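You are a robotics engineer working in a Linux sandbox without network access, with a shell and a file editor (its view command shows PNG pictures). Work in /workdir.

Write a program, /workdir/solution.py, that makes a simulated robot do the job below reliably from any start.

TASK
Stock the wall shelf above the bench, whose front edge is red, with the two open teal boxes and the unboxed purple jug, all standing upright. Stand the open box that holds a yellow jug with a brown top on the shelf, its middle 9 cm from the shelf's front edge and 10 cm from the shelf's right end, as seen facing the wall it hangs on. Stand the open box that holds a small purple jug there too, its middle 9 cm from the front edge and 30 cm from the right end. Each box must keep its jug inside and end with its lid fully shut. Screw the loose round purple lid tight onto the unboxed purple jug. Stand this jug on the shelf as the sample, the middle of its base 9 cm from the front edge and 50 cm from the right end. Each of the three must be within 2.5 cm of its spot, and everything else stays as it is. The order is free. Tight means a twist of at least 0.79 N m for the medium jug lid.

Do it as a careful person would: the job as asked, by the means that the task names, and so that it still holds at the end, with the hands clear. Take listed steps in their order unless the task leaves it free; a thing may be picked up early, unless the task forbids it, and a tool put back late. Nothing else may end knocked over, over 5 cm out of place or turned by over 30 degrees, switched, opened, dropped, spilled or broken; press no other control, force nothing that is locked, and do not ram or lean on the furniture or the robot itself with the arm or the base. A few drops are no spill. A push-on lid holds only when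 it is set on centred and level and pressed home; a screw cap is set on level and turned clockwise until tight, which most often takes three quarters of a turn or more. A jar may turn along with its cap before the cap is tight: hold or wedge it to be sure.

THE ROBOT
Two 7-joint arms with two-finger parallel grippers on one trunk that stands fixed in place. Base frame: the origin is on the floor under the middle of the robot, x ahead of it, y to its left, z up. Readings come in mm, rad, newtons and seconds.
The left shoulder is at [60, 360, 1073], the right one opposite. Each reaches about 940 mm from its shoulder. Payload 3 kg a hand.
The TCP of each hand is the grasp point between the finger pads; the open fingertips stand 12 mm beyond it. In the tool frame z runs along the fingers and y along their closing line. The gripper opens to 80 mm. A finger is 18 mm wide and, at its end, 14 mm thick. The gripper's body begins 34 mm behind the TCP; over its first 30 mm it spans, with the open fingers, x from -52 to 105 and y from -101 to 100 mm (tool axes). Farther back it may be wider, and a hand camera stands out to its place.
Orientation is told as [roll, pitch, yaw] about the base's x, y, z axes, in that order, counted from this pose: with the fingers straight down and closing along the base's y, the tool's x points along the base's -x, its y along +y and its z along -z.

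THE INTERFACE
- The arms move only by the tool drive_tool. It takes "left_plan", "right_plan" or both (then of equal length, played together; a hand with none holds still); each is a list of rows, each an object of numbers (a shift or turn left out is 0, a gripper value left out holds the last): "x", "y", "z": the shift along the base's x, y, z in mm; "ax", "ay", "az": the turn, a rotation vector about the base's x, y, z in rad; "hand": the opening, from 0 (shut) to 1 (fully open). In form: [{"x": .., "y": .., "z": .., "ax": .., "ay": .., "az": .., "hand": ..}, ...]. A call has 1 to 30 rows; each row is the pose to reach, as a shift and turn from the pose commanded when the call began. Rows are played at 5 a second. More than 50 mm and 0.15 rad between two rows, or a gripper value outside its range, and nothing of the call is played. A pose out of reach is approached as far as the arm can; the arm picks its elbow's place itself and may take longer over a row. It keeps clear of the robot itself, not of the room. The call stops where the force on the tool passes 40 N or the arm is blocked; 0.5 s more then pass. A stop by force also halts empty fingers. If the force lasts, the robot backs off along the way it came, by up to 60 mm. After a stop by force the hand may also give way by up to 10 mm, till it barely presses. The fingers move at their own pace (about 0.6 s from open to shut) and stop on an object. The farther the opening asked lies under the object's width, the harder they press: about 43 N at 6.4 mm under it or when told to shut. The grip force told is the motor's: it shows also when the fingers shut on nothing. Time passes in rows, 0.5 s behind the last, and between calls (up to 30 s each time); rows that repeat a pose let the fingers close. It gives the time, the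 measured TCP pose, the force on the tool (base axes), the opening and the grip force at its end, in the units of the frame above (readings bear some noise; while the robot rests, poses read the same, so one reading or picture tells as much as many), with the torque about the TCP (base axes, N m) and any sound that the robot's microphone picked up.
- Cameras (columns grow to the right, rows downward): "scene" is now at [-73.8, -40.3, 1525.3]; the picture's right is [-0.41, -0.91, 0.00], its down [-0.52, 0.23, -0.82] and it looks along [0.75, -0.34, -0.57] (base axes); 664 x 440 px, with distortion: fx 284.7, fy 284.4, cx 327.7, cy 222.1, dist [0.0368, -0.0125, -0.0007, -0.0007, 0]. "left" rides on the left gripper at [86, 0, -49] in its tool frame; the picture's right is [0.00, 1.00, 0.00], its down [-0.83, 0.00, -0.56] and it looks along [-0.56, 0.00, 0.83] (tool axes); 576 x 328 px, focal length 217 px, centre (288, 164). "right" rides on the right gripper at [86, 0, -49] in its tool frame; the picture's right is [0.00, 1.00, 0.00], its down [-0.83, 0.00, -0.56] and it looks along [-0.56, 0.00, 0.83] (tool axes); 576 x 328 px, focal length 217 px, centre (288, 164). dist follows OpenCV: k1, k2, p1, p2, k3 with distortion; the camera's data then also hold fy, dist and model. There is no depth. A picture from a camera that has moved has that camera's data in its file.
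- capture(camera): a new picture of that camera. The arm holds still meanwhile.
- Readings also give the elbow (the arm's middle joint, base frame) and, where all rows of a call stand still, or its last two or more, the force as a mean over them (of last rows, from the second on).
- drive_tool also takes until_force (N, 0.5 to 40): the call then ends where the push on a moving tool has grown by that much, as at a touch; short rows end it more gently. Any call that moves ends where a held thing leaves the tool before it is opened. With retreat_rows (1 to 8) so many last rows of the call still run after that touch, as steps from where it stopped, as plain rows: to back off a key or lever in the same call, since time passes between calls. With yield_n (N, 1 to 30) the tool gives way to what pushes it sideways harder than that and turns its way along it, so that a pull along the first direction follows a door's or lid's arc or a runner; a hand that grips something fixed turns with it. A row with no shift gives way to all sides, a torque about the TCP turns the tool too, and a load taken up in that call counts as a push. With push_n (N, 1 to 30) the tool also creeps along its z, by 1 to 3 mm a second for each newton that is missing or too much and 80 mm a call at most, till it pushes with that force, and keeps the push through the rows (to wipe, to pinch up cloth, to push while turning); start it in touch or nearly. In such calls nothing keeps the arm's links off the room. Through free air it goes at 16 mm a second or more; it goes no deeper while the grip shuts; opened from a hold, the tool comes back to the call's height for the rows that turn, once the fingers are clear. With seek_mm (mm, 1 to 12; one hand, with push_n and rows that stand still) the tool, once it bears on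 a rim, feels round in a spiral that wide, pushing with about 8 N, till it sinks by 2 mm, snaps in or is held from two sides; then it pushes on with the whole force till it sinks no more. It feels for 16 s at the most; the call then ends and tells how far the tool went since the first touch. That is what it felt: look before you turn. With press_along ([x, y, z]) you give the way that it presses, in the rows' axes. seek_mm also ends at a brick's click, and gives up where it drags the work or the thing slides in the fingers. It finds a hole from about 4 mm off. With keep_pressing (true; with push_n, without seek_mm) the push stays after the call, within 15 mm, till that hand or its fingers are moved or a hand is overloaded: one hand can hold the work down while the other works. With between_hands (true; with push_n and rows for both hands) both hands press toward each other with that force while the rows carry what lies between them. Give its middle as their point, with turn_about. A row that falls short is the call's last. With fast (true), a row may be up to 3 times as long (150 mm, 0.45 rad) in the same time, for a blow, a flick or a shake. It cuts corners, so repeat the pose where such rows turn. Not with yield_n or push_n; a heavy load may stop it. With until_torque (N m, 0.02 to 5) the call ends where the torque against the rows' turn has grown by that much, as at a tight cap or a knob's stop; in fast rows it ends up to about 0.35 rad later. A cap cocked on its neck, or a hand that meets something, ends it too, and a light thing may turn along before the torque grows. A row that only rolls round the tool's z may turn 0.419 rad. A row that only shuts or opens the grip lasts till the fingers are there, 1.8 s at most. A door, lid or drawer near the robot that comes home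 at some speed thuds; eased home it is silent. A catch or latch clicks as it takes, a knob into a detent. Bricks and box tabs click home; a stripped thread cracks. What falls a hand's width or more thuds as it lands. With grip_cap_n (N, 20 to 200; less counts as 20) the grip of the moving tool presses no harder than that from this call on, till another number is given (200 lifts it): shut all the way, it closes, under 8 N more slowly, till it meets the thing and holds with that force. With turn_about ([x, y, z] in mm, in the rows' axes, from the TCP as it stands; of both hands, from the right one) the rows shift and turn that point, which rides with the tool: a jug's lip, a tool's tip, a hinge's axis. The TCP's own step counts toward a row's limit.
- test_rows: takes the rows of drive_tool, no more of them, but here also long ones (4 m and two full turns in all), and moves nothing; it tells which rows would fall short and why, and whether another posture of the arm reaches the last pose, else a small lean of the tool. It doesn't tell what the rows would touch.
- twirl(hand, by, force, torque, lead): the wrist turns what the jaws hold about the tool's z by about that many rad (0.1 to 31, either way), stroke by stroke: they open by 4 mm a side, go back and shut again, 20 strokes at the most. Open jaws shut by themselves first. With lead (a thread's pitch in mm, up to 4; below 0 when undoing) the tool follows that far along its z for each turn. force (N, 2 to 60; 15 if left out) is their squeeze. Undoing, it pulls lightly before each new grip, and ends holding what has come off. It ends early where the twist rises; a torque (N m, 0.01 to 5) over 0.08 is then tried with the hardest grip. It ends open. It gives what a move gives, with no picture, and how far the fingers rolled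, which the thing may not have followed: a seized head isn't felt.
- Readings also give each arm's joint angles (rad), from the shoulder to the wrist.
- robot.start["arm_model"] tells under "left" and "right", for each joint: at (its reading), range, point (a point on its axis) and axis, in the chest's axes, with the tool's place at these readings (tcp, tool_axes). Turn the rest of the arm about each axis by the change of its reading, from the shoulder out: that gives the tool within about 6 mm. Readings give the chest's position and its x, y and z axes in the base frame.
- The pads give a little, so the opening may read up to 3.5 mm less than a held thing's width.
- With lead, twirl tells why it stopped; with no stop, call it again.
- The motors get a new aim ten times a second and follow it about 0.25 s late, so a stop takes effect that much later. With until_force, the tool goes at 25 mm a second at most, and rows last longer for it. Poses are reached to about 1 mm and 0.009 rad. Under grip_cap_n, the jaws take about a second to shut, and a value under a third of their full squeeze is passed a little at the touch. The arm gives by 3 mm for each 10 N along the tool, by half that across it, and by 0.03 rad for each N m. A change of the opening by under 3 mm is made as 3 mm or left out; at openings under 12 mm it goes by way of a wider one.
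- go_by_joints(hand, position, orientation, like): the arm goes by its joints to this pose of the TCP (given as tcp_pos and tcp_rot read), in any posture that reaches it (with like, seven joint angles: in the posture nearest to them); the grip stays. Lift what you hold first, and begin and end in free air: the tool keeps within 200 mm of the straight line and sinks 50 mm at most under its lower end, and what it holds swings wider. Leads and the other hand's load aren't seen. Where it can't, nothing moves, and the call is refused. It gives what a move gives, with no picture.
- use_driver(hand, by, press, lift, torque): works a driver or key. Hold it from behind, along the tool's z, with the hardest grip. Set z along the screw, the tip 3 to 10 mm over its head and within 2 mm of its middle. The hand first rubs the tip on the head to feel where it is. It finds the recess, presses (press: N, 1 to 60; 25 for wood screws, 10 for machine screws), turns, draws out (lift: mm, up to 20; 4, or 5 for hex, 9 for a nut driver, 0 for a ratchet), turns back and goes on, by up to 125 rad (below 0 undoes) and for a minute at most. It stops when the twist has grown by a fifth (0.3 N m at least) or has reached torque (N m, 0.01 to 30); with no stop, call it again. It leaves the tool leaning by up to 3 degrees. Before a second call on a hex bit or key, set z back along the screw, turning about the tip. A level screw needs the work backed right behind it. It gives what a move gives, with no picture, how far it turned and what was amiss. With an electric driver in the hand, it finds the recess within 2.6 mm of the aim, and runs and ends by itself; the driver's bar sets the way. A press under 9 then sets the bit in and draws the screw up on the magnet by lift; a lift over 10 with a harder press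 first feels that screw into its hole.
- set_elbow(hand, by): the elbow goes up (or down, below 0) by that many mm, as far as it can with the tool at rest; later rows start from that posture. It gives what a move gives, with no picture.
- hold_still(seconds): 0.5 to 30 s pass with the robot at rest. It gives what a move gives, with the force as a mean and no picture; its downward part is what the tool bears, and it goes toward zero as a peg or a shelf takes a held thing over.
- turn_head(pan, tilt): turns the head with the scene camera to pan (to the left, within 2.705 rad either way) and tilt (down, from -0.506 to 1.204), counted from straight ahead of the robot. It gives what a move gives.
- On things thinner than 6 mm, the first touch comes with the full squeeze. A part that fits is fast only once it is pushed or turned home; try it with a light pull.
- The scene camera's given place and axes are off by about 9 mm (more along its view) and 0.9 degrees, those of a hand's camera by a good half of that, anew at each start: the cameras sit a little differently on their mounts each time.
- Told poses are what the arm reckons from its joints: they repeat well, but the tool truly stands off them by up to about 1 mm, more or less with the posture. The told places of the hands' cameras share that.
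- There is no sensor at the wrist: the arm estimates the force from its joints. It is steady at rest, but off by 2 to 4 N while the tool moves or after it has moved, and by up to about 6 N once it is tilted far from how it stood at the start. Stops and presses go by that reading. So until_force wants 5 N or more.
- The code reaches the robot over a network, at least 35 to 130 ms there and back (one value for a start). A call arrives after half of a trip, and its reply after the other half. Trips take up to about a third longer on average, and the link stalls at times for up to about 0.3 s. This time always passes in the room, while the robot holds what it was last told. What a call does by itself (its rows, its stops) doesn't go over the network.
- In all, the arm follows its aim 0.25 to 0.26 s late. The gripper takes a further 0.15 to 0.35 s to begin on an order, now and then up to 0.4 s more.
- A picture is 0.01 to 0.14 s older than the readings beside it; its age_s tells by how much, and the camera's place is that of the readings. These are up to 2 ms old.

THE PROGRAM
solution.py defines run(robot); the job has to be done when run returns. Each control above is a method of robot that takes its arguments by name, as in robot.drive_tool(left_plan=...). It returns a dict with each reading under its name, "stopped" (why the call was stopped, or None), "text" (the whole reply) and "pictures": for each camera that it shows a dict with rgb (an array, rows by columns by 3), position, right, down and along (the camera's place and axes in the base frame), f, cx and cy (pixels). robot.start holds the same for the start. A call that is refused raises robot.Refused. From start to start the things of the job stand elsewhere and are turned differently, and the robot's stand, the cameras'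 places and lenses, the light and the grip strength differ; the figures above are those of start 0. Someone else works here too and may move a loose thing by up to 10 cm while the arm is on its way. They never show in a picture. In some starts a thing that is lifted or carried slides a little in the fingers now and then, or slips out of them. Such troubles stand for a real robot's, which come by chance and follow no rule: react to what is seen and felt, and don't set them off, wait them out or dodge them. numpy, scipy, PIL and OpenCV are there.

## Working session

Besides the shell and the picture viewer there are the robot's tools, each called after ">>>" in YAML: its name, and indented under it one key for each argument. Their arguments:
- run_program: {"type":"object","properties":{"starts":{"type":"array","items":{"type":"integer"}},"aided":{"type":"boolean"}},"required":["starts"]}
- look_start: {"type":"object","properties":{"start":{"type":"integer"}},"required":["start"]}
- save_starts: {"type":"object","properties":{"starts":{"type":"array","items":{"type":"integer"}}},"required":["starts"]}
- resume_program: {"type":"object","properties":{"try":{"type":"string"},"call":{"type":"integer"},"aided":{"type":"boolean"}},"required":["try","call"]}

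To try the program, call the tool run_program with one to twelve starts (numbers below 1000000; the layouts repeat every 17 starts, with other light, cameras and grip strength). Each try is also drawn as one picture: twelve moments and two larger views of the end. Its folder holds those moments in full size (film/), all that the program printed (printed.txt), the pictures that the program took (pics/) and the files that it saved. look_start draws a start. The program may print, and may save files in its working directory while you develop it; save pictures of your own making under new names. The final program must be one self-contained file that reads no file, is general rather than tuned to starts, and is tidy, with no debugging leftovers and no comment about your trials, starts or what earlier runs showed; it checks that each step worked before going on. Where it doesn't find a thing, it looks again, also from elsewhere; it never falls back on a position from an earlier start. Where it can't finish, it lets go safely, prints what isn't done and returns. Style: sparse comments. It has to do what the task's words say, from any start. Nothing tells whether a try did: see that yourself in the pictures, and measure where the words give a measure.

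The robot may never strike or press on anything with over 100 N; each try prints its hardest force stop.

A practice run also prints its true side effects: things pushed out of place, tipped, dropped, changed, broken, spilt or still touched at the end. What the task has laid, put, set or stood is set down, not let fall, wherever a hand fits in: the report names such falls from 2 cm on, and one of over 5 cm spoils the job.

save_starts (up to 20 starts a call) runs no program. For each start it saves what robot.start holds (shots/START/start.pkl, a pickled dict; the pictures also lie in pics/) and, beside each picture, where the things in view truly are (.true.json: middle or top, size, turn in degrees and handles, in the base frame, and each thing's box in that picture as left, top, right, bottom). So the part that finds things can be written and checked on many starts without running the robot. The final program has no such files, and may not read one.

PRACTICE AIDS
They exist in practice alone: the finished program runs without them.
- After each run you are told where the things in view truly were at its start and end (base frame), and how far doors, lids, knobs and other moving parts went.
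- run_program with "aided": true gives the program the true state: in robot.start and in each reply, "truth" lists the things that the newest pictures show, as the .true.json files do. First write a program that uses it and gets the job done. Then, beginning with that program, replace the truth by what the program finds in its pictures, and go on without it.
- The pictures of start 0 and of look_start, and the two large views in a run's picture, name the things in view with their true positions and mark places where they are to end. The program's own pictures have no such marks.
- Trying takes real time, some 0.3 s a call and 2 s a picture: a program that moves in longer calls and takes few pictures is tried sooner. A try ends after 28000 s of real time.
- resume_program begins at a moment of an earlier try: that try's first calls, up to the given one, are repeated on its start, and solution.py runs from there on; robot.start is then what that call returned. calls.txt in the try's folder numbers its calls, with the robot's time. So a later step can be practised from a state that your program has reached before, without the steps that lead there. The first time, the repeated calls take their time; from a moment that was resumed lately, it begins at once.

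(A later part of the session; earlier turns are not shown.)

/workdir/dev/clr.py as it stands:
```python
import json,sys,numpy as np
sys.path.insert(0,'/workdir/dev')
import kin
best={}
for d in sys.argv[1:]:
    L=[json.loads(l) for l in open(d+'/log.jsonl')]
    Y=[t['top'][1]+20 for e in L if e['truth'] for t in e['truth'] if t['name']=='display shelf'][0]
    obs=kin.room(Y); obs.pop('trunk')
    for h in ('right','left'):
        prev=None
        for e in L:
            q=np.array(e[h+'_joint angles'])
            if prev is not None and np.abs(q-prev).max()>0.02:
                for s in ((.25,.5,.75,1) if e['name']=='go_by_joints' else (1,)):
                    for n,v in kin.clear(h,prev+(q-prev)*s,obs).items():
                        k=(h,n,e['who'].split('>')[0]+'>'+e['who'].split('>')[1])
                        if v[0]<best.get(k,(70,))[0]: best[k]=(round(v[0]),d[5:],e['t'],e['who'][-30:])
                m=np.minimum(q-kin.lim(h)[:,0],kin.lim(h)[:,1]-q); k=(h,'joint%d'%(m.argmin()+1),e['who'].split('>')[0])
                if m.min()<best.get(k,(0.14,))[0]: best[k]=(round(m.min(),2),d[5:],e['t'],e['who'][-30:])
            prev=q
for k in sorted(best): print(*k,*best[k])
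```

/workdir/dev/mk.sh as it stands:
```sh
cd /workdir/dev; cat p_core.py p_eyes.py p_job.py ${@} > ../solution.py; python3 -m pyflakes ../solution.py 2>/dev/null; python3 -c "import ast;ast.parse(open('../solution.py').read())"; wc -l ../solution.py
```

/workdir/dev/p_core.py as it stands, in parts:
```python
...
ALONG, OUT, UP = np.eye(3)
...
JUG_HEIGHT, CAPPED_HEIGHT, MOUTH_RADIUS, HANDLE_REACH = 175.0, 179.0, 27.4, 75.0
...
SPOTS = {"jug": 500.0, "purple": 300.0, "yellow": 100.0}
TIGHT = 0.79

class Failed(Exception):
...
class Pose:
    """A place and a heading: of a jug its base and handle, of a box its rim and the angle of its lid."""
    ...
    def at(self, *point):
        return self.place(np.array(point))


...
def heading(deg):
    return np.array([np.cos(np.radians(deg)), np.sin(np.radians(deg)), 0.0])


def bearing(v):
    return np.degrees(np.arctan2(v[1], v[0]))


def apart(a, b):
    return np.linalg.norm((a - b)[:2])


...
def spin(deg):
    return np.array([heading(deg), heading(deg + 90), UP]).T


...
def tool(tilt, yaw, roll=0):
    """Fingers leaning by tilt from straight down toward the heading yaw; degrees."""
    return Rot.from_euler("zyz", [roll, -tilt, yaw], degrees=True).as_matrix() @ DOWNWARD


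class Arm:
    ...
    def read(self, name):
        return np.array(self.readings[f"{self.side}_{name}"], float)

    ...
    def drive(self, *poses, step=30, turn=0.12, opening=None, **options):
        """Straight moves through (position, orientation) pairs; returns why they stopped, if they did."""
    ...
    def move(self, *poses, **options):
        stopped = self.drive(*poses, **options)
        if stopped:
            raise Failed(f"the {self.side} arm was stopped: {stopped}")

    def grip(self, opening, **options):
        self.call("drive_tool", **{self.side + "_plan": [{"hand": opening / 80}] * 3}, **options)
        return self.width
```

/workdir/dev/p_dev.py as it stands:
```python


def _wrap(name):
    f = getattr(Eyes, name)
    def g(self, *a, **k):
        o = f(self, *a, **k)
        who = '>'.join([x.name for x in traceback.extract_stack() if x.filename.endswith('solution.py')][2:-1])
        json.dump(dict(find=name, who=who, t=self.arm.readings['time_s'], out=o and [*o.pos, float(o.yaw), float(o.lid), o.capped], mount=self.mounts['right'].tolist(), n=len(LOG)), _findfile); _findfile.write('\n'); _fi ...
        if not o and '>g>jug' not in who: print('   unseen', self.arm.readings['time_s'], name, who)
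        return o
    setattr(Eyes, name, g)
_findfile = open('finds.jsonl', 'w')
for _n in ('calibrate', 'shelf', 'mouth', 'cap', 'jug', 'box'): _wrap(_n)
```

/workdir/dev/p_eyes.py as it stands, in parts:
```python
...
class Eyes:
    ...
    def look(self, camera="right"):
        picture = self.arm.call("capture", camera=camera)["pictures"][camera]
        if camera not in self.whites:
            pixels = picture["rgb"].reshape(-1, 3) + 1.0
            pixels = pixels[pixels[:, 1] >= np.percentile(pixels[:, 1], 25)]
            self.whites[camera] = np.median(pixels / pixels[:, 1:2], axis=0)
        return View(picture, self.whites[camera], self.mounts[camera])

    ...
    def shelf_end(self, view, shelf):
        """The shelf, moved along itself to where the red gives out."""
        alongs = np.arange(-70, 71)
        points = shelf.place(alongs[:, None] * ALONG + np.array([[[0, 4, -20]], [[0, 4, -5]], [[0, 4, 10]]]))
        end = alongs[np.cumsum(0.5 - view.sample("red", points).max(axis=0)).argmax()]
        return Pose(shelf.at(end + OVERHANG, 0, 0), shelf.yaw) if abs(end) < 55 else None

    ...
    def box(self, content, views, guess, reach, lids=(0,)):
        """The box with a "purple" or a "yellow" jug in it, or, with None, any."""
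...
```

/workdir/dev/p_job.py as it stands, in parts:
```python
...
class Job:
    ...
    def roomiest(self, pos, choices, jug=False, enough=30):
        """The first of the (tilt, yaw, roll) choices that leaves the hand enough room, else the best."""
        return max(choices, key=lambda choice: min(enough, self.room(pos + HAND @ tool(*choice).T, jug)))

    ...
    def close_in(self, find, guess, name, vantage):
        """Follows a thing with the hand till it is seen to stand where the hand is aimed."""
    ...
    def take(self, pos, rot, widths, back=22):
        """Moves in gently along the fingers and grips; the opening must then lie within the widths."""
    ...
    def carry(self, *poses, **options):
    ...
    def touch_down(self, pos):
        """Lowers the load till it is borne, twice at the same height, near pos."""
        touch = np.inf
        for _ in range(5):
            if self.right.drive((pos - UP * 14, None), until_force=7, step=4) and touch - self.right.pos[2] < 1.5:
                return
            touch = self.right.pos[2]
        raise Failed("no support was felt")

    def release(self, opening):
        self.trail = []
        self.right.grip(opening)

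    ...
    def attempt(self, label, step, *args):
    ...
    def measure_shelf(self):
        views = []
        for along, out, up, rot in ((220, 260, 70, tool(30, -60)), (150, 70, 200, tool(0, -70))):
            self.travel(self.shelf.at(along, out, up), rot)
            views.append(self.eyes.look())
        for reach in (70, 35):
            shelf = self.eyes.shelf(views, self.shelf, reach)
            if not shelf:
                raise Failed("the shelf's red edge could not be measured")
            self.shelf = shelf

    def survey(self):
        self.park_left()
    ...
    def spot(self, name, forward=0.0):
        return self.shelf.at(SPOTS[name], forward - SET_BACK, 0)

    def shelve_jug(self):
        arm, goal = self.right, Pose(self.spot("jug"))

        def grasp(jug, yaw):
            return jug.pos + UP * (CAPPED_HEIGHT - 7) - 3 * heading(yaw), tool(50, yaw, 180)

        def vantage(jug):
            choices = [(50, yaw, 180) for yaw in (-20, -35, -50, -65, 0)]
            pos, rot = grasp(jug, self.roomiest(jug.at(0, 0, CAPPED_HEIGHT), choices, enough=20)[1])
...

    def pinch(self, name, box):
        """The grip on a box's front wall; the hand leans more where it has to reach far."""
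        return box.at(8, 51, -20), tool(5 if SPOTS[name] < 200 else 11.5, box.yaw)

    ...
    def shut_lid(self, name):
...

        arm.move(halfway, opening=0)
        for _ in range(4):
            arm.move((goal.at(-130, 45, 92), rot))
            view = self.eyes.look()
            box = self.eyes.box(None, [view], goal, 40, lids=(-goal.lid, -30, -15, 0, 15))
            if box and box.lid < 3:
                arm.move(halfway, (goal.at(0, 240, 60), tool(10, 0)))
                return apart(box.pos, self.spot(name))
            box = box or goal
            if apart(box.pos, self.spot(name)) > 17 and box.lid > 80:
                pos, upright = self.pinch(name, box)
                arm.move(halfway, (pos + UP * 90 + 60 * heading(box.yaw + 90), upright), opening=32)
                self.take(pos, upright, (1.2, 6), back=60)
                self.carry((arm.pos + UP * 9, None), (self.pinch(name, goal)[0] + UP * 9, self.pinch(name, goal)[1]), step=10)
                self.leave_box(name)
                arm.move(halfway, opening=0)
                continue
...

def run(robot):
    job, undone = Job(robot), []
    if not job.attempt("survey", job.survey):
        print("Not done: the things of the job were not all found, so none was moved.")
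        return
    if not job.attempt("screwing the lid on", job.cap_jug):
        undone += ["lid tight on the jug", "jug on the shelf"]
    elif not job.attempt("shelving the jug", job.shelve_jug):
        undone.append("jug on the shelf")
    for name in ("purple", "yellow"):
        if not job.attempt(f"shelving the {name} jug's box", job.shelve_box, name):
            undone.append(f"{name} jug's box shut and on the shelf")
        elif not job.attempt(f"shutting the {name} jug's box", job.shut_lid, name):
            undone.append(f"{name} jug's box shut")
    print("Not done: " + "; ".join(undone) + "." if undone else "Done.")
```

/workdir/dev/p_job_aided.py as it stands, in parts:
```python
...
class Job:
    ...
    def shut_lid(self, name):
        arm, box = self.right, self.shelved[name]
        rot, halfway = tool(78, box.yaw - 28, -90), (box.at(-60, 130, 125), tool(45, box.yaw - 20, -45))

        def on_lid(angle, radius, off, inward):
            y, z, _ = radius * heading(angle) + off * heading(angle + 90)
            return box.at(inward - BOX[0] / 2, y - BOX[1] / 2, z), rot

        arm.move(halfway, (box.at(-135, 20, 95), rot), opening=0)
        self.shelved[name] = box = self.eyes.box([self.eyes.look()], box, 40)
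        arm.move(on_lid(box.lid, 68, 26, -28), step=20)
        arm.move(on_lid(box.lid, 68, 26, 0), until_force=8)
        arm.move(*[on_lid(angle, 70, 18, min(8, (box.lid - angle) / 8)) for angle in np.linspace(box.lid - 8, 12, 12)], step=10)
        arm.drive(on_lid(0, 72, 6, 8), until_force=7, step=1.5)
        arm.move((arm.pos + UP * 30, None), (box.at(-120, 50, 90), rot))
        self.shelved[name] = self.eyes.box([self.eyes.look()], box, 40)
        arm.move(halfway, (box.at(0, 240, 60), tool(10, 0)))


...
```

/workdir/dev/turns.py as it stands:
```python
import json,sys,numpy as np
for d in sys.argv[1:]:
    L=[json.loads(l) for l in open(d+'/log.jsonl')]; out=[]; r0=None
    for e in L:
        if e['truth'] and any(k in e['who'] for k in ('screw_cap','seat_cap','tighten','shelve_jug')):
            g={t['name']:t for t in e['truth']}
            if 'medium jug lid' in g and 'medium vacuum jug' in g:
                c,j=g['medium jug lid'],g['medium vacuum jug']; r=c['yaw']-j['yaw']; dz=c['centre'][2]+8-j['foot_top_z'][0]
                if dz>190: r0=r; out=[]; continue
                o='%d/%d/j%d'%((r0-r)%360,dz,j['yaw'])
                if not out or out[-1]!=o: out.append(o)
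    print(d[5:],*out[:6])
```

```bash
cd /workdir/dev; python3 - <<'E'
s=open('p_job.py').read()
def rep(a,b):
    global s
    assert s.count(a)==1,(s.count(a),a)
    s=s.replace(a,b)
rep('''        for reach in (70, 35):
            shelf = self.eyes.shelf(views, self.shelf, reach)
            if not shelf:
                raise Failed("the shelf's red edge could not be measured")
            self.shelf = shelf
''','''        for reach in (70, 35):
            shelf = self.eyes.shelf(views, self.shelf, reach)
            shelf = shelf and self.eyes.shelf_end(views[-1], shelf)
            if not shelf:
                raise Failed("the shelf's red edge could not be measured")
            self.shelf = shelf
''')
rep('''        for _ in range(5):
            if self.right.drive((pos - UP * 14, None), until_force=7, step=4) and touch - self.right.pos[2] < 1.5:''',
'''        for _ in range(10):
            if self.right.drive((pos - UP * 14, None), until_force=7, step=4) and touch - self.right.pos[2] < 1:''')
a=s.index("    def shelve_jug(self):"); b=s.index("    def pinch(self")
s=s[:a]+'''    def cap_grip(self, base, yaw):
        return base + UP * (CAPPED_HEIGHT - 7) - 3 * heading(yaw), tool(50, yaw, 180)

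    def shelve_jug(self):
        arm = self.right

        def vantage(jug):
            choices = [(50, yaw, 180) for yaw in (-20, -35, -50, -65, 0)]
            pos, rot = self.cap_grip(jug.pos, self.roomiest(jug.at(0, 0, CAPPED_HEIGHT), choices, enough=20)[1])
            return pos - 60 * rot[:, 2] + UP * 15, rot

        arm.grip(80)
        self.jug = self.close_in(self.eyes.jug, self.jug, "jug", vantage)
        self.take(*self.cap_grip(self.jug.pos, bearing(arm.rot[:, 2])), (66, 75), back=50)
        self.carry((arm.pos + UP * 15, None), step=8)
        pos, rot = self.cap_grip(self.spot("jug"), self.shelf.yaw - 35)
        self.carry((arm.pos + UP * 280, None), (pos + spin(self.shelf.yaw) @ [-70, 220, 45], rot))
        self.carry((pos + UP * 45, rot), (pos + UP * 22, rot), step=18)
        self.touch_down(pos)
        self.release(80)

    def check_jug(self):
        arm, goal = self.right, Pose(self.spot("jug"))
        pos, rot = self.cap_grip(goal.pos, self.shelf.yaw - 35)
        for back in (60, 60, 90, 120):
            arm.move((pos - back * rot[:, 2] + UP * 10, rot), opening=80)
            jug = self.eyes.jug([self.eyes.look()], goal, back)
            if jug and apart(jug.pos, goal.pos) < 15:
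                arm.move((self.shelf.at(290, 110, 230), rot))
                return
            if jug:
                self.take(*self.cap_grip(jug.pos, self.shelf.yaw - 35), (66, 75), back=50)
                self.carry((arm.pos + UP * 12, None), (pos + UP * 12, rot), step=10)
                self.touch_down(pos)
                self.release(80)
        raise Failed("the jug is not seen on its spot")

'''+s[b:]
rep('''                return apart(box.pos, self.spot(name))
''','''                self.shelved[name] = box
                return
''')
a=s.index("def run(robot)")
s=s[:a]+'''def run(robot):
    job, undone = Job(robot), []
    if not job.attempt("survey", job.survey):
        print("Not done: the things of the job were not all found, so none was moved.")
        return
    if not job.attempt("screwing the lid on", job.cap_jug):
        undone += ["lid tight on the jug", "jug on the shelf"]
    elif not (job.attempt("shelving the jug", job.shelve_jug) and job.attempt("checking the jug", job.check_jug)):
        undone.append("jug on its spot on the shelf")
    for name in ("purple", "yellow"):
        if not job.attempt(f"shelving the {name} jug's box", job.shelve_box, name):
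            undone.append(f"{name} jug's box shut and on the shelf")
        elif not job.attempt(f"shutting the {name} jug's box", job.shut_lid, name):
            undone.append(f"{name} jug's box shut")
        elif apart(job.shelved[name].pos, job.spot(name)) > TOLERANCE:
            undone.append(f"{name} jug's box on its spot")
    print("Not done: " + "; ".join(undone) + "." if undone else "Done.")
'''
open('p_job.py','w').write(s)
s=open('p_core.py').read()
rep("TIGHT = 0.79","TIGHT, TOLERANCE = 0.79, 25.0")
open('p_core.py','w').write(s)
E
cat mk.sh; cd ..; sh dev/mk.sh p_truth.py p_dev.py; python3 -c "import solution" ; rm -f log.jsonl finds.jsonl; cd dev; python3 turns.py ../runs/016_*; python3 clr.py ../runs/016_start{3,4,6,7,12} | head -40
```

```text
cd /workdir/dev; cat p_core.py p_eyes.py p_job.py ${@} > ../solution.py; python3 -m pyflakes ../solution.py 2>/dev/null; python3 -c "import ast;ast.parse(open('../solution.py').read())"; wc -l ../solution.py
978 ../solution.py
ns/016_start0 175/181/j108 343/179/j109 351/179/j106 351/179/j91
ns/016_start1 177/183/j110 352/181/j110 160/179/j111 168/179/j108 168/179/j93
ns/016_start11 175/181/j111 343/179/j111 352/179/j111 352/179/j96
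ns/016_start12 177/181/j111 343/179/j108 353/179/j104 354/179/j90
ns/016_start3 174/181/j107 341/179/j108 349/179/j106 350/179/j92
ns/016_start4 173/182/j108 340/179/j110 348/179/j107 348/179/j92
ns/016_start6 175/181/j109 346/179/j112 354/179/j110 354/179/j95
ns/016_start7 174/181/j109 344/179/j111 348/179/j109 348/179/j94
right head attempt>let_go 45 ns/016_start7 271.9 attempt>let_go>drive
right head attempt>shelve_box 23 ns/016_start4 291.0 attempt>shelve_box>carry>drive
right head attempt>shut_lid 23 ns/016_start6 303.7 attempt>shut_lid>move>drive
right lip attempt>survey 66 ns/016_start12 12.4 t>survey>calibrate>travel>jump
right post attempt>shut_lid -6 ns/016_start12 313.5 attempt>shut_lid>move>drive
right rack attempt>shut_lid 67 ns/016_start7 328.1 attempt>shut_lid>move>drive
right wall attempt>shelve_box 68 ns/016_start6 292.6 attempt>shelve_box>drive
right wall attempt>shut_lid 53 ns/016_start6 308.5 attempt>shut_lid>move>drive
```

```bash
cd /workdir/dev; grep -n "def room" -A28 kin.py | head -70; python3 clr.py ../runs/014_* | grep post; python3 clr.py ../runs/016_start{0,1,7,11} | grep post
```

```text
63:def room(Y,b1=False,b2=False,jug=False):
64-    o={'wall':([-900,Y-500,0],[2000,Y-130,3000]),'shelf':([275,Y-130,1175],[1115,Y+90,1200]),'lip':([275,Y+88,1172],[1115,Y+95,1220]),'bench':([260,Y-130,780],[1500,Y+685,820]),'rack':([-700,-900,0],[-295,900,2000]),'head':([-230,-130,1490],[-65,90,1620]),'post':([-205,-25,700],[-155,25,1500]),'trunk':([-250,-330,0],[130,330,960])}
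65-    if b1:o['b1']=([301,Y-53,1200],[449,Y+53,1394])
66-    if b2:o['b2']=([501,Y-53,1200],[649,Y+53,1394])
67-    if jug:o['jug']=([692,Y-51,1200],[826,Y+51,1380])
68-    return o
69-def tool(tilt,yaw,roll=0):
70-    return Rot.from_euler('zyz',np.radians([roll,-tilt,yaw])).as_matrix()@np.diag([-1.,1,-1])
right post attempt>shut_lid -6 ns/014_start12 289.4 attempt>shut_lid>move>drive
right post attempt>shut_lid -3 ns/016_start7 315.4 attempt>shut_lid>move>drive
```

View /workdir/runs/016_start12/film.png

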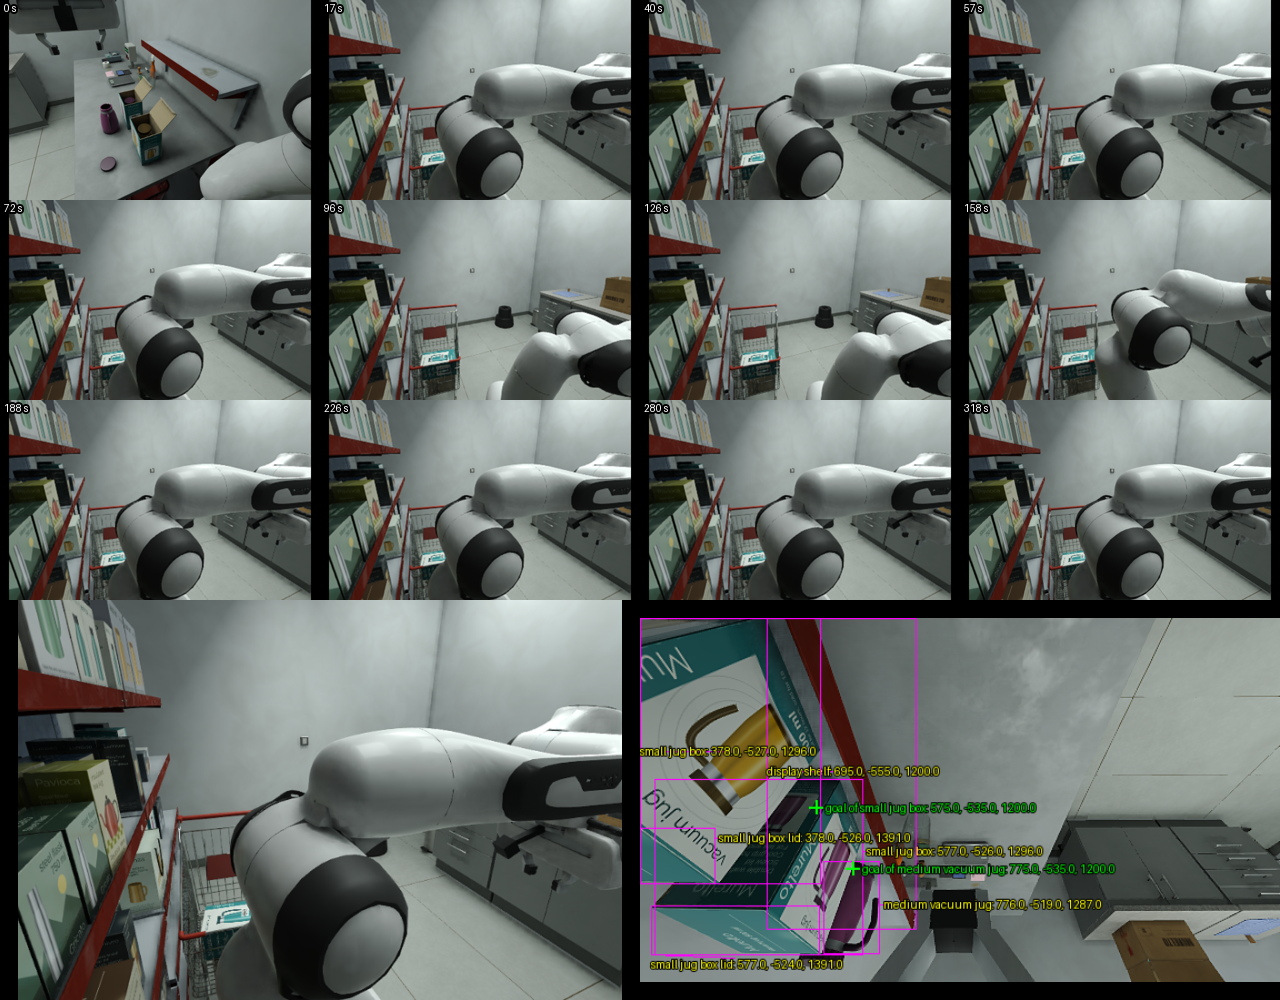

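>>> run_program:
  starts: [19,22,25,26,27,28,30,31,32,33]
  aided: true

```text
start 19: the program ran to its end; ended at 351 s after 203 calls; force stops 0; side effects: none; picture: runs/017_start19/film.png
truly, at the start (base frame, mm): small jug box middle [680.0, -250.0, 916.0], turned 180.0 degrees; display shelf top [695.0, -605.0, 1200.0], turned 90.0 degrees; small jug box lid middle [680.0, -338.0, 1053.0], turned to 133.7 degrees (shut 0.0, open 170.0); small jug box middle [420.0, -250.0, 916.0], turned 180.0 degrees; small jug box lid middle [420.0, -338.0, 1053.0], turned to 133.7 degrees (shut 0.0, open 170.0); medium vacuum jug middle [617.0, -120.0, 907.0], turned -180.0 degrees
truly, at the end (base frame, mm): small jug box middle [577.0, -580.0, 1296.0], turned 178.0 degrees; display shelf top [695.0, -605.0, 1200.0], turned 90.0 degrees; small jug box lid middle [577.0, -579.0, 1391.0], turned to -0.0 degrees (shut 0.0, open 170.0); small jug box middle [374.0, -578.0, 1296.0], turned 178.0 degrees; small jug box lid middle [375.0, -577.0, 1391.0], turned to -0.0 degrees (shut 0.0, open 170.0); medium vacuum jug middle [773.0, -571.0, 1287.0], turned 91.0 degrees; small jug lid middle [390.0, -579.0, 1348.0], turned 178.0 degrees; small vacuum jug middle [374.0, -578.0, 1278.0], turned 178.0 degrees; small jug lid middle [592.0, -580.0, 1348.0], turned 178.0 degrees; small vacuum jug middle [576.0, -580.0, 1278.0], turned 178.0 degrees
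truly, parts that move: small jug box lid turns from 0 (shut) to 170 (open) degrees: 133.7 at the start, 133.7 to 133.7 on the way, 133.7 at the end; small jug box lid turns from 0 (shut) to 170 (open) degrees: 133.7 at the start, 133.7 to 133.7 on the way, 133.7 at the end; shopping basket right handle turns from 90 (shut) to -12 (open) degrees: 90 at the start, 90 to 90 on the way, 90 at the end; small jug box lid turns from 0 (shut) to 170 (open) degrees: 133.3 at the start, 133.3 to 133.3 on the way, 133.3 at the end; small jug box lid turns from 0 (shut) to 170 (open) degrees: 133.2 at the start, 133.2 to 133.2 on the way, 133.2 at the end; small jug box lid turns from 0 (shut) to 170 (open) degrees: 133 at the start, 133 to 133 on the way, 133 at the end; small jug box lid turns from 0 (shut) to 170 (open) degrees: 132.9 at the start, 132.9 to 132.9 on the way, 132.9 at the end; small jug box lid turns from 0 (shut) to 170 (open) degrees: 132.7 at the start, 132.7 to 132.7 on the way, 132.7 at the end
   ! 111.7 attempt>cap_jug>seat_cap>settle_cap ['the right tool went since the first touch: [2.4, 1.6, -8.0]', 'stopped in row 3 (right hand): it sank and bears again, or is held from two sides; the commanded pose is now t']
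   unseen 332.3 box shut_lid
Done.

start 22: the program ran to its end; ended at 334 s after 196 calls; force stops 0; side effects: none; picture: runs/017_start22/film.png
truly, at the start (base frame, mm): small jug box middle [680.0, -250.0, 916.0], turned 180.0 degrees; display shelf top [695.0, -605.0, 1200.0], turned 90.0 degrees; small jug box lid middle [680.0, -338.0, 1053.0], turned to 133.7 degrees (shut 0.0, open 170.0); small jug box middle [420.0, -250.0, 916.0], turned 180.0 degrees; small jug box lid middle [420.0, -338.0, 1053.0], turned to 133.7 degrees (shut 0.0, open 170.0); medium vacuum jug middle [626.0, -116.0, 907.0], turned -180.0 degrees
truly, at the end (base frame, mm): small jug box middle [576.0, -580.0, 1296.0], turned -180.0 degrees; display shelf top [695.0, -605.0, 1200.0], turned 90.0 degrees; small jug box lid middle [576.0, -578.0, 1391.0], turned to -0.0 degrees (shut 0.0, open 170.0); small jug box middle [375.0, -579.0, 1296.0], turned 179.0 degrees; small jug box lid middle [375.0, -577.0, 1391.0], turned to -0.0 degrees (shut 0.0, open 170.0); medium vacuum jug middle [774.0, -570.0, 1287.0], turned 93.0 degrees; small jug lid middle [390.0, -579.0, 1348.0], turned 179.0 degrees; small vacuum jug middle [374.0, -579.0, 1278.0], turned 179.0 degrees; small jug lid middle [591.0, -580.0, 1348.0], turned -180.0 degrees; small vacuum jug middle [575.0, -580.0, 1278.0], turned -180.0 degrees
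truly, parts that move: small jug box lid turns from 0 (shut) to 170 (open) degrees: 133.7 at the start, 132.6 to 133.7 on the way, 132.6 at the end; small jug box lid turns from 0 (shut) to 170 (open) degrees: 133.7 at the start, 133.3 to 133.7 on the way, 133.3 at the end; shopping basket right handle turns from 90 (shut) to -12 (open) degrees: 90 at the start, 90 to 90 on the way, 90 at the end; small jug box lid turns from 0 (shut) to 170 (open) degrees: 132.6 at the start, 132.6 to 132.6 on the way, 132.6 at the end; small jug box lid turns from 0 (shut) to 170 (open) degrees: 132.4 at the start, 132.4 to 132.4 on the way, 132.4 at the end; small jug box lid turns from 0 (shut) to 170 (open) degrees: 132.3 at the start, 132.3 to 132.3 on the way, 132.3 at the end; small jug box lid turns from 0 (shut) to 170 (open) degrees: 132.1 at the start, 132.1 to 132.1 on the way, 132.1 at the end; small jug box lid turns from 0 (shut) to 170 (open) degrees: 132.1 at the start, 132.1 to 132.1 on the way, 132.1 at the end
   unseen 85.1 jug cap_jug>hold_handle>look_at_jug>close_in
Done.

start 25: the program ran to its end; ended at 340 s after 204 calls; force stops 0; side effects: none; picture: runs/017_start25/film.png
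truly, at the start (base frame, mm): small jug box middle [680.0, -250.0, 916.0], turned 180.0 degrees; display shelf top [695.0, -605.0, 1200.0], turned 90.0 degrees; small jug box lid middle [680.0, -338.0, 1053.0], turned to 133.7 degrees (shut 0.0, open 170.0); small jug box middle [420.0, -250.0, 916.0], turned 180.0 degrees; small jug box lid middle [420.0, -338.0, 1053.0], turned to 133.7 degrees (shut 0.0, open 170.0); medium vacuum jug middle [602.0, -84.0, 907.0], turned -180.0 degrees
truly, at the end (base frame, mm): small jug box middle [578.0, -581.0, 1296.0], turned 179.0 degrees; display shelf top [695.0, -605.0, 1200.0], turned 90.0 degrees; small jug box lid middle [578.0, -579.0, 1391.0], turned to -0.0 degrees (shut 0.0, open 170.0); small jug box middle [375.0, -580.0, 1296.0], turned 180.0 degrees; small jug box lid middle [375.0, -579.0, 1391.0], turned to -0.0 degrees (shut 0.0, open 170.0); medium vacuum jug middle [771.0, -570.0, 1287.0], turned 105.0 degrees; small jug lid middle [391.0, -580.0, 1348.0], turned 180.0 degrees; small vacuum jug middle [374.0, -580.0, 1278.0], turned 180.0 degrees; small jug lid middle [594.0, -581.0, 1348.0], turned 179.0 degrees; small vacuum jug middle [578.0, -581.0, 1278.0], turned 179.0 degrees
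truly, parts that move: small jug box lid turns from 0 (shut) to 170 (open) degrees: 133.7 at the start, 133.7 to 133.7 on the way, 133.7 at the end; small jug box lid turns from 0 (shut) to 170 (open) degrees: 133.7 at the start, 133.7 to 133.7 on the way, 133.7 at the end; shopping basket right handle turns from 90 (shut) to -12 (open) degrees: 90 at the start, 90 to 90 on the way, 90 at the end; small jug box lid turns from 0 (shut) to 170 (open) degrees: 133.2 at the start, 133.2 to 133.2 on the way, 133.2 at the end; small jug box lid turns from 0 (shut) to 170 (open) degrees: 133.1 at the start, 133.1 to 133.1 on the way, 133.1 at the end; small jug box lid turns from 0 (shut) to 170 (open) degrees: 132.9 at the start, 132.9 to 132.9 on the way, 132.9 at the end; small jug box lid turns from 0 (shut) to 170 (open) degrees: 132.8 at the start, 132.8 to 132.8 on the way, 132.8 at the end; small jug box lid turns from 0 (shut) to 170 (open) degrees: 132.6 at the start, 132.6 to 132.6 on the way, 132.6 at the end
   ! 58.3 attempt>cap_jug>present_jug>carry>drive ['stopped in row 6 (right hand): the held thing left the tool; the commanded pose is now the measured one']
screwing the lid on: it slipped out of the fingers
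Done.

start 26: the program ran to its end; ended at 394 s after 241 calls; force stops 1, the hardest at 40 N; side effects: jug box tipped; jug boxed tipped; jug boxed was pushed out of place; jug box was dropped, not set down; picture: runs/017_start26/film.png
truly, at the start (base frame, mm): small jug box middle [680.0, -300.0, 916.0], turned 180.0 degrees; display shelf top [695.0, -655.0, 1200.0], turned 90.0 degrees; small jug box lid middle [680.0, -388.0, 1053.0], turned to 133.7 degrees (shut 0.0, open 170.0); small jug box middle [420.0, -300.0, 916.0], turned 180.0 degrees; small jug box lid middle [420.0, -388.0, 1053.0], turned to 133.7 degrees (shut 0.0, open 170.0); medium vacuum jug middle [600.0, -178.0, 907.0], turned -180.0 degrees
truly, at the end (base frame, mm): small jug box middle [677.0, -113.0, 872.0], turned -179.0 degrees; display shelf top [695.0, -655.0, 1200.0], turned 90.0 degrees; small jug box lid middle [675.0, 35.0, 908.0], turned to 74.3 degrees (shut 0.0, open 170.0); small jug box middle [379.0, -632.0, 1296.0], turned 179.0 degrees; small jug box lid middle [379.0, -631.0, 1391.0], turned to -0.0 degrees (shut 0.0, open 170.0); medium vacuum jug middle [775.0, -618.0, 1287.0], turned 95.0 degrees; small jug lid middle [394.0, -633.0, 1348.0], turned 179.0 degrees; small vacuum jug middle [378.0, -632.0, 1278.0], turned 179.0 degrees
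truly, parts that move: small jug box lid turns from 0 (shut) to 170 (open) degrees: 133.7 at the start, 133.7 to 133.7 on the way, 133.7 at the end; small jug box lid turns from 0 (shut) to 170 (open) degrees: 133.7 at the start, 133.7 to 133.7 on the way, 133.7 at the end; shopping basket right handle turns from 90 (shut) to -12 (open) degrees: 90 at the start, 90 to 90 on the way, 90 at the end; small jug box lid turns from 0 (shut) to 170 (open) degrees: 132.9 at the start, 132.9 to 132.9 on the way, 132.9 at the end; small jug box lid turns from 0 (shut) to 170 (open) degrees: 125.6 at the start, 125.6 to 125.6 on the way, 125.6 at the end; small jug box lid turns from 0 (shut) to 170 (open) degrees: 125.3 at the start, 125.3 to 125.3 on the way, 125.3 at the end; small jug box lid turns from 0 (shut) to 170 (open) degrees: 74.3 at the start, 74.3 to 74.3 on the way, 74.3 at the end; small jug box lid turns from 0 (shut) to 170 (open) degrees: 133.1 at the start, 133.1 to 133.1 on the way, 133.1 at the end
   ! 85.8 attempt>cap_jug>pick_cap>take>drive ['stopped in row 1 (right hand): the force on the tool passed its limit at 40 N (the readings are from after the']
   ! 116.5 attempt>cap_jug>seat_cap>settle_cap ['the right tool went since the first touch: [-0.5, 1.3, -8.5]', 'stopped in row 3 (right hand): it sank and bears again, or is held from two sides; the commanded pose is now t']
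shelving the purple jug's box: it slipped out of the fingers
   ! 226.9 attempt>let_go>release>grip ['heard: thud, thud']
   unseen 230.6 box shelve_box>close_in
   unseen 232.6 box shelve_box>close_in>search
   unseen 235.4 box shelve_box>close_in>search
   unseen 238.2 box shelve_box>close_in>search
   unseen 241.5 box shelve_box>close_in>search
   unseen 248.3 box shelve_box>close_in>search
shelving the purple jug's box: the box is not to be seen
   unseen 255.0 box shelve_box>close_in
   unseen 257.1 box shelve_box>close_in>search
   unseen 259.8 box shelve_box>close_in>search
   unseen 262.6 box shelve_box>close_in>search
   unseen 265.7 box shelve_box>close_in>search
   unseen 272.6 box shelve_box>close_in>search
shelving the purple jug's box: the box is not to be seen
   unseen 280.2 box shelve_box>close_in
   unseen 282.2 box shelve_box>close_in>search
   unseen 285.1 box shelve_box>close_in>search
   unseen 287.8 box shelve_box>close_in>search
   unseen 291.2 box shelve_box>close_in>search
   unseen 298.2 box shelve_box>close_in>search
shelving the purple jug's box: the box is not to be seen
   unseen 305.2 box shelve_box>close_in
   unseen 307.3 box shelve_box>close_in>search
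   unseen 311.7 box shelve_box>close_in>search
   unseen 315.2 box shelve_box>close_in>search
   unseen 318.4 box shelve_box>close_in>search
   unseen 325.4 box shelve_box>close_in>search
shelving the purple jug's box: the box is not to be seen
Not done: purple jug's box shut and on the shelf.

start 27: the program ran to its end; ended at 309 s after 188 calls; force stops 0; side effects: none; picture: runs/017_start27/film.png
truly, at the start (base frame, mm): small jug box middle [680.0, -300.0, 916.0], turned -180.0 degrees; display shelf top [695.0, -655.0, 1200.0], turned 90.0 degrees; small jug box lid middle [680.0, -388.0, 1053.0], turned to 133.7 degrees (shut 0.0, open 170.0); small jug box middle [420.0, -300.0, 916.0], turned -180.0 degrees; small jug box lid middle [420.0, -388.0, 1053.0], turned to 133.7 degrees (shut 0.0, open 170.0); medium vacuum jug middle [598.0, -106.0, 907.0], turned -180.0 degrees
truly, at the end (base frame, mm): small jug box middle [580.0, -630.0, 1296.0], turned 180.0 degrees; small jug box lid middle [580.0, -629.0, 1391.0], turned to -0.0 degrees (shut 0.0, open 170.0); small jug box middle [378.0, -630.0, 1296.0], turned 179.0 degrees; small jug box lid middle [378.0, -628.0, 1391.0], turned to -0.0 degrees (shut 0.0, open 170.0); medium vacuum jug middle [773.0, -617.0, 1287.0], turned 98.0 degrees; small jug lid middle [394.0, -630.0, 1348.0], turned 179.0 degrees; small vacuum jug middle [377.0, -630.0, 1278.0], turned 179.0 degrees; small jug lid middle [595.0, -630.0, 1348.0], turned 180.0 degrees; small vacuum jug middle [579.0, -630.0, 1278.0], turned 180.0 degrees
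truly, parts that move: small jug box lid turns from 0 (shut) to 170 (open) degrees: 133.7 at the start, 132.9 to 133.7 on the way, 132.9 at the end; small jug box lid turns from 0 (shut) to 170 (open) degrees: 133.7 at the start, 133.3 to 133.7 on the way, 133.3 at the end; shopping basket right handle turns from 90 (shut) to -12 (open) degrees: 90 at the start, 90 to 90 on the way, 90 at the end; small jug box lid turns from 0 (shut) to 170 (open) degrees: 132.8 at the start, 132.8 to 132.8 on the way, 132.8 at the end; small jug box lid turns from 0 (shut) to 170 (open) degrees: 132.6 at the start, 132.6 to 132.6 on the way, 132.6 at the end; small jug box lid turns from 0 (shut) to 170 (open) degrees: 132.5 at the start, 132.5 to 132.5 on the way, 132.5 at the end; small jug box lid turns from 0 (shut) to 170 (open) degrees: 132.3 at the start, 132.3 to 132.3 on the way, 132.3 at the end; small jug box lid turns from 0 (shut) to 170 (open) degrees: 132.3 at the start, 132.3 to 132.3 on the way, 132.3 at the end
Done.

start 28: the program ran to its end; ended at 319 s after 188 calls; force stops 0; side effects: none; picture: runs/017_start28/film.png
truly, at the start (base frame, mm): small jug box middle [680.0, -350.0, 916.0], turned 180.0 degrees; display shelf top [695.0, -705.0, 1200.0], turned 90.0 degrees; small jug box lid middle [680.0, -438.0, 1053.0], turned to 133.7 degrees (shut 0.0, open 170.0); small jug box middle [420.0, -350.0, 916.0], turned 180.0 degrees; small jug box lid middle [420.0, -438.0, 1053.0], turned to 133.7 degrees (shut 0.0, open 170.0); medium vacuum jug middle [640.0, -196.0, 907.0], turned -180.0 degrees
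truly, at the end (base frame, mm): small jug box middle [580.0, -679.0, 1296.0], turned 180.0 degrees; small jug box lid middle [580.0, -678.0, 1391.0], turned to -0.0 degrees (shut 0.0, open 170.0); small jug box middle [377.0, -675.0, 1296.0], turned 177.0 degrees; small jug box lid middle [377.0, -674.0, 1391.0], turned to -0.0 degrees (shut 0.0, open 170.0); medium vacuum jug middle [774.0, -668.0, 1287.0], turned 93.0 degrees; small jug lid middle [392.0, -676.0, 1348.0], turned 177.0 degrees; small vacuum jug middle [376.0, -675.0, 1278.0], turned 177.0 degrees; small jug lid middle [595.0, -678.0, 1348.0], turned -180.0 degrees; small vacuum jug middle [579.0, -678.0, 1278.0], turned -180.0 degrees
truly, parts that move: small jug box lid turns from 0 (shut) to 170 (open) degrees: 133.7 at the start, 133.7 to 133.7 on the way, 133.7 at the end; small jug box lid turns from 0 (shut) to 170 (open) degrees: 133.7 at the start, 132.4 to 133.7 on the way, 132.4 at the end; shopping basket right handle turns from 90 (shut) to -12 (open) degrees: 90 at the start, 90 to 90 on the way, 90 at the end; small jug box lid turns from 0 (shut) to 170 (open) degrees: 131.7 at the start, 131.7 to 131.7 on the way, 131.7 at the end; small jug box lid turns from 0 (shut) to 170 (open) degrees: 131.6 at the start, 131.6 to 131.6 on the way, 131.6 at the end; small jug box lid turns from 0 (shut) to 170 (open) degrees: 131.5 at the start, 131.5 to 131.5 on the way, 131.5 at the end; small jug box lid turns from 0 (shut) to 170 (open) degrees: 131.3 at the start, 131.3 to 131.3 on the way, 131.3 at the end; small jug box lid turns from 0 (shut) to 170 (open) degrees: 131.2 at the start, 131.2 to 131.2 on the way, 131.2 at the end
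   ! 98.5 attempt>cap_jug>seat_cap>settle_cap ['the right tool went since the first touch: [0.8, -1.0, -8.3]', 'stopped in row 3 (right hand): it sank and bears again, or is held from two sides; the commanded pose is now t']
Done.

start 30: the program ran to its end; ended at 325 s after 193 calls; force stops 0; side effects: none; picture: runs/017_start30/film.png
truly, at the start (base frame, mm): small jug box middle [680.0, -350.0, 916.0], turned -180.0 degrees; display shelf top [695.0, -705.0, 1200.0], turned 90.0 degrees; small jug box lid middle [680.0, -438.0, 1053.0], turned to 133.7 degrees (shut 0.0, open 170.0); small jug box middle [420.0, -350.0, 916.0], turned -180.0 degrees; small jug box lid middle [420.0, -438.0, 1053.0], turned to 133.7 degrees (shut 0.0, open 170.0); medium vacuum jug middle [615.0, -200.0, 907.0], turned -180.0 degrees
truly, at the end (base frame, mm): small jug box middle [578.0, -680.0, 1296.0], turned 180.0 degrees; small jug box lid middle [578.0, -679.0, 1391.0], turned to -0.0 degrees (shut 0.0, open 170.0); small jug box middle [377.0, -681.0, 1296.0], turned 180.0 degrees; small jug box lid middle [377.0, -679.0, 1391.0], turned to -0.0 degrees (shut 0.0, open 170.0); medium vacuum jug middle [774.0, -668.0, 1287.0], turned 92.0 degrees; small jug lid middle [392.0, -680.0, 1348.0], turned 180.0 degrees; small vacuum jug middle [376.0, -680.0, 1278.0], turned 180.0 degrees; small jug lid middle [594.0, -681.0, 1348.0], turned 180.0 degrees; small vacuum jug middle [577.0, -681.0, 1278.0], turned 180.0 degrees
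truly, parts that move: small jug box lid turns from 0 (shut) to 170 (open) degrees: 133.7 at the start, 133.7 to 133.7 on the way, 133.7 at the end; small jug box lid turns from 0 (shut) to 170 (open) degrees: 133.7 at the start, 133.7 to 133.7 on the way, 133.7 at the end; shopping basket right handle turns from 90 (shut) to -12 (open) degrees: 90 at the start, 90 to 90 on the way, 90 at the end; small jug box lid turns from 0 (shut) to 170 (open) degrees: 133.2 at the start, 133.2 to 133.2 on the way, 133.2 at the end; small jug box lid turns from 0 (shut) to 170 (open) degrees: 133.1 at the start, 133.1 to 133.1 on the way, 133.1 at the end; small jug box lid turns from 0 (shut) to 170 (open) degrees: 133 at the start, 133 to 133 on the way, 133 at the end; small jug box lid turns from 0 (shut) to 170 (open) degrees: 132.9 at the start, 132.9 to 132.9 on the way, 132.9 at the end; small jug box lid turns from 0 (shut) to 170 (open) degrees: 132.7 at the start, 132.7 to 132.7 on the way, 132.7 at the end
Done.

start 31: the program ran to its end; ended at 680 s after 386 calls; force stops 0; side effects: none; picture: runs/017_start31/film.png
truly, at the start (base frame, mm): small jug box middle [680.0, -300.0, 916.0], turned 180.0 degrees; display shelf top [695.0, -655.0, 1200.0], turned 90.0 degrees; small jug box lid middle [680.0, -388.0, 1053.0], turned to 133.7 degrees (shut 0.0, open 170.0); small jug box middle [420.0, -300.0, 916.0], turned 180.0 degrees; small jug box lid middle [420.0, -388.0, 1053.0], turned to 133.7 degrees (shut 0.0, open 170.0); medium vacuum jug middle [587.0, -181.0, 907.0], turned -180.0 degrees
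truly, at the end (base frame, mm): small jug box middle [578.0, -626.0, 1296.0], turned 178.0 degrees; display shelf top [695.0, -655.0, 1200.0], turned 90.0 degrees; small jug box lid middle [578.0, -625.0, 1391.0], turned to -0.0 degrees (shut 0.0, open 170.0); small jug box middle [376.0, -629.0, 1296.0], turned 179.0 degrees; small jug box lid middle [376.0, -628.0, 1391.0], turned to -0.0 degrees (shut 0.0, open 170.0); medium vacuum jug middle [593.0, -109.0, 907.0], turned 108.0 degrees; small jug lid middle [391.0, -629.0, 1348.0], turned 179.0 degrees; small vacuum jug middle [375.0, -629.0, 1278.0], turned 179.0 degrees; small jug lid middle [594.0, -626.0, 1348.0], turned 178.0 degrees; small vacuum jug middle [577.0, -625.0, 1278.0], turned 178.0 degrees
truly, parts that move: small jug box lid turns from 0 (shut) to 170 (open) degrees: 133.7 at the start, 133.7 to 133.7 on the way, 133.7 at the end; small jug box lid turns from 0 (shut) to 170 (open) degrees: 133.7 at the start, 133.7 to 133.7 on the way, 133.7 at the end; small jug box lid turns from 0 (shut) to 170 (open) degrees: 131.6 at the start, 131.6 to 131.6 on the way, 131.6 at the end; small jug box lid turns from 0 (shut) to 170 (open) degrees: 131.5 at the start, 131.5 to 131.5 on the way, 131.5 at the end; small jug box lid turns from 0 (shut) to 170 (open) degrees: 131.4 at the start, 131.4 to 131.4 on the way, 131.4 at the end; small jug box lid turns from 0 (shut) to 170 (open) degrees: 131.3 at the start, 131.3 to 131.3 on the way, 131.3 at the end; small jug box lid turns from 0 (shut) to 170 (open) degrees: 131.1 at the start, 131.1 to 131.1 on the way, 131.1 at the end; small jug box lid turns from 0 (shut) to 170 (open) degrees: 131.1 at the start, 131.1 to 131.1 on the way, 131.1 at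 the end
   unseen 69.8 cap cap_jug>pick_cap>close_in
   unseen 83.6 cap cap_jug>pick_cap>close_in
   unseen 99.6 cap cap_jug>pick_cap>close_in
   unseen 115.5 cap cap_jug>pick_cap>close_in
   unseen 131.4 cap cap_jug>pick_cap>close_in
   unseen 147.3 cap cap_jug>pick_cap>close_in
screwing the lid on: the loose lid does not keep still
   unseen 167.5 cap cap_jug>pick_cap>close_in
   unseen 182.7 cap cap_jug>pick_cap>close_in
   unseen 199.6 cap cap_jug>pick_cap>close_in
   unseen 215.9 cap cap_jug>pick_cap>close_in
   unseen 231.7 cap cap_jug>pick_cap>close_in
   unseen 247.8 cap cap_jug>pick_cap>close_in
screwing the lid on: the loose lid does not keep still
   unseen 267.2 cap cap_jug>pick_cap>close_in
   unseen 282.7 cap cap_jug>pick_cap>close_in
   unseen 298.7 cap cap_jug>pick_cap>close_in
   unseen 314.8 cap cap_jug>pick_cap>close_in
   unseen 330.6 cap cap_jug>pick_cap>close_in
   unseen 346.6 cap cap_jug>pick_cap>close_in
screwing the lid on: the loose lid does not keep still
   unseen 366.4 cap cap_jug>pick_cap>close_in
   unseen 382.4 cap cap_jug>pick_cap>close_in
   unseen 398.6 cap cap_jug>pick_cap>close_in
   unseen 414.8 cap cap_jug>pick_cap>close_in
   unseen 430.7 cap cap_jug>pick_cap>close_in
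   unseen 447.0 cap cap_jug>pick_cap>close_in
screwing the lid on: the loose lid does not keep still
   unseen 466.3 cap cap_jug>pick_cap>close_in
   unseen 481.7 cap cap_jug>pick_cap>close_in
   unseen 497.6 cap cap_jug>pick_cap>close_in
   unseen 513.6 cap cap_jug>pick_cap>close_in
   unseen 529.8 cap cap_jug>pick_cap>close_in
   unseen 545.7 cap cap_jug>pick_cap>close_in
screwing the lid on: the loose lid does not keep still
Not done: lid tight on the jug; jug on the shelf.

start 32: the program ran to its end; ended at 336 s after 191 calls; force stops 0; side effects: none; picture: runs/017_start32/film.png
truly, at the start (base frame, mm): small jug box middle [680.0, -300.0, 916.0], turned -180.0 degrees; display shelf top [695.0, -655.0, 1200.0], turned 90.0 degrees; small jug box lid middle [680.0, -388.0, 1053.0], turned to 133.7 degrees (shut 0.0, open 170.0); small jug box middle [420.0, -300.0, 916.0], turned -180.0 degrees; small jug box lid middle [420.0, -388.0, 1053.0], turned to 133.7 degrees (shut 0.0, open 170.0); medium vacuum jug middle [609.0, -136.0, 907.0], turned -180.0 degrees
truly, at the end (base frame, mm): small jug box middle [581.0, -624.0, 1296.0], turned 179.0 degrees; small jug box lid middle [581.0, -623.0, 1391.0], turned to -0.0 degrees (shut 0.0, open 170.0); small jug box middle [377.0, -627.0, 1296.0], turned 180.0 degrees; small jug box lid middle [377.0, -625.0, 1391.0], turned to -0.0 degrees (shut 0.0, open 170.0); medium vacuum jug middle [775.0, -614.0, 1287.0], turned 93.0 degrees; small jug lid middle [392.0, -627.0, 1348.0], turned 180.0 degrees; small vacuum jug middle [376.0, -627.0, 1278.0], turned 180.0 degrees; small jug lid middle [596.0, -624.0, 1348.0], turned 179.0 degrees; small vacuum jug middle [580.0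, -624.0, 1278.0], turned 179.0 degrees
truly, parts that move: small jug box lid turns from 0 (shut) to 170 (open) degrees: 133.7 at the start, 133.7 to 133.7 on the way, 133.7 at the end; small jug box lid turns from 0 (shut) to 170 (open) degrees: 133.7 at the start, 133.7 to 133.7 on the way, 133.7 at the end; shopping basket right handle turns from 90 (shut) to -12 (open) degrees: 90 at the start, 90 to 90 on the way, 90 at the end; small jug box lid turns from 0 (shut) to 170 (open) degrees: 131.8 at the start, 131.8 to 131.8 on the way, 131.8 at the end; small jug box lid turns from 0 (shut) to 170 (open) degrees: 131.7 at the start, 131.7 to 131.7 on the way, 131.7 at the end; small jug box lid turns from 0 (shut) to 170 (open) degrees: 131.5 at the start, 131.5 to 131.5 on the way, 131.5 at the end; small jug box lid turns from 0 (shut) to 170 (open) degrees: 131.4 at the start, 131.4 to 131.4 on the way, 131.4 at the end; small jug box lid turns from 0 (shut) to 170 (open) degrees: 131.3 at the start, 131.3 to 131.3 on the way, 131.3 at the end
   ! 119.5 attempt>cap_jug>seat_cap>settle_cap ['the right tool went since the first touch: [5.4, -3.3, 0.7]']
Done.

start 33: the program ran to its end; ended at 360 s after 207 calls; force stops 0; side effects: none; picture: runs/017_start33/film.png
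truly, at the start (base frame, mm): small jug box middle [680.0, -200.0, 916.0], turned -180.0 degrees; display shelf top [695.0, -555.0, 1200.0], turned 90.0 degrees; small jug box lid middle [680.0, -288.0, 1053.0], turned to 133.7 degrees (shut 0.0, open 170.0); small jug box middle [420.0, -200.0, 916.0], turned -180.0 degrees; small jug box lid middle [420.0, -288.0, 1053.0], turned to 133.7 degrees (shut 0.0, open 170.0); medium vacuum jug middle [635.0, -51.0, 907.0], turned -180.0 degrees
truly, at the end (base frame, mm): small jug box middle [576.0, -528.0, 1296.0], turned 177.0 degrees; display shelf top [695.0, -555.0, 1200.0], turned 90.0 degrees; small jug box lid middle [576.0, -527.0, 1391.0], turned to -0.0 degrees (shut 0.0, open 170.0); small jug box middle [375.0, -527.0, 1296.0], turned 177.0 degrees; small jug box lid middle [375.0, -526.0, 1391.0], turned to -0.0 degrees (shut 0.0, open 170.0); medium vacuum jug middle [775.0, -522.0, 1287.0], turned 85.0 degrees; small jug lid middle [391.0, -528.0, 1348.0], turned 177.0 degrees; small vacuum jug middle [374.0, -527.0, 1278.0], turned 177.0 degrees; small jug lid middle [591.0, -529.0, 1348.0], turned 177.0 degrees; small vacuum jug middle [575.0, -528.0, 1278.0], turned 177.0 degrees
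truly, parts that move: small jug box lid turns from 0 (shut) to 170 (open) degrees: 133.7 at the start, 133.7 to 133.7 on the way, 133.7 at the end; small jug box lid turns from 0 (shut) to 170 (open) degrees: 133.7 at the start, 133.7 to 133.7 on the way, 133.7 at the end; shopping basket right handle turns from 90 (shut) to -12 (open) degrees: 90 at the start, 90 to 90 on the way, 90 at the end; small jug box lid turns from 0 (shut) to 170 (open) degrees: 133.2 at the start, 133.2 to 133.2 on the way, 133.2 at the end; small jug box lid turns from 0 (shut) to 170 (open) degrees: 133.1 at the start, 133.1 to 133.1 on the way, 133.1 at the end; small jug box lid turns from 0 (shut) to 170 (open) degrees: 133 at the start, 133 to 133 on the way, 133 at the end; small jug box lid turns from 0 (shut) to 170 (open) degrees: 132.8 at the start, 132.8 to 132.8 on the way, 132.8 at the end; small jug box lid turns from 0 (shut) to 170 (open) degrees: 132.7 at the start, 132.7 to 132.7 on the way, 132.7 at the end
   unseen 3.5 shelf survey>find_shelf
   ! 126.0 attempt>cap_jug>seat_cap>settle_cap ['the right tool went since the first touch: [-4.9, -1.1, -4.9]']
Done.
```

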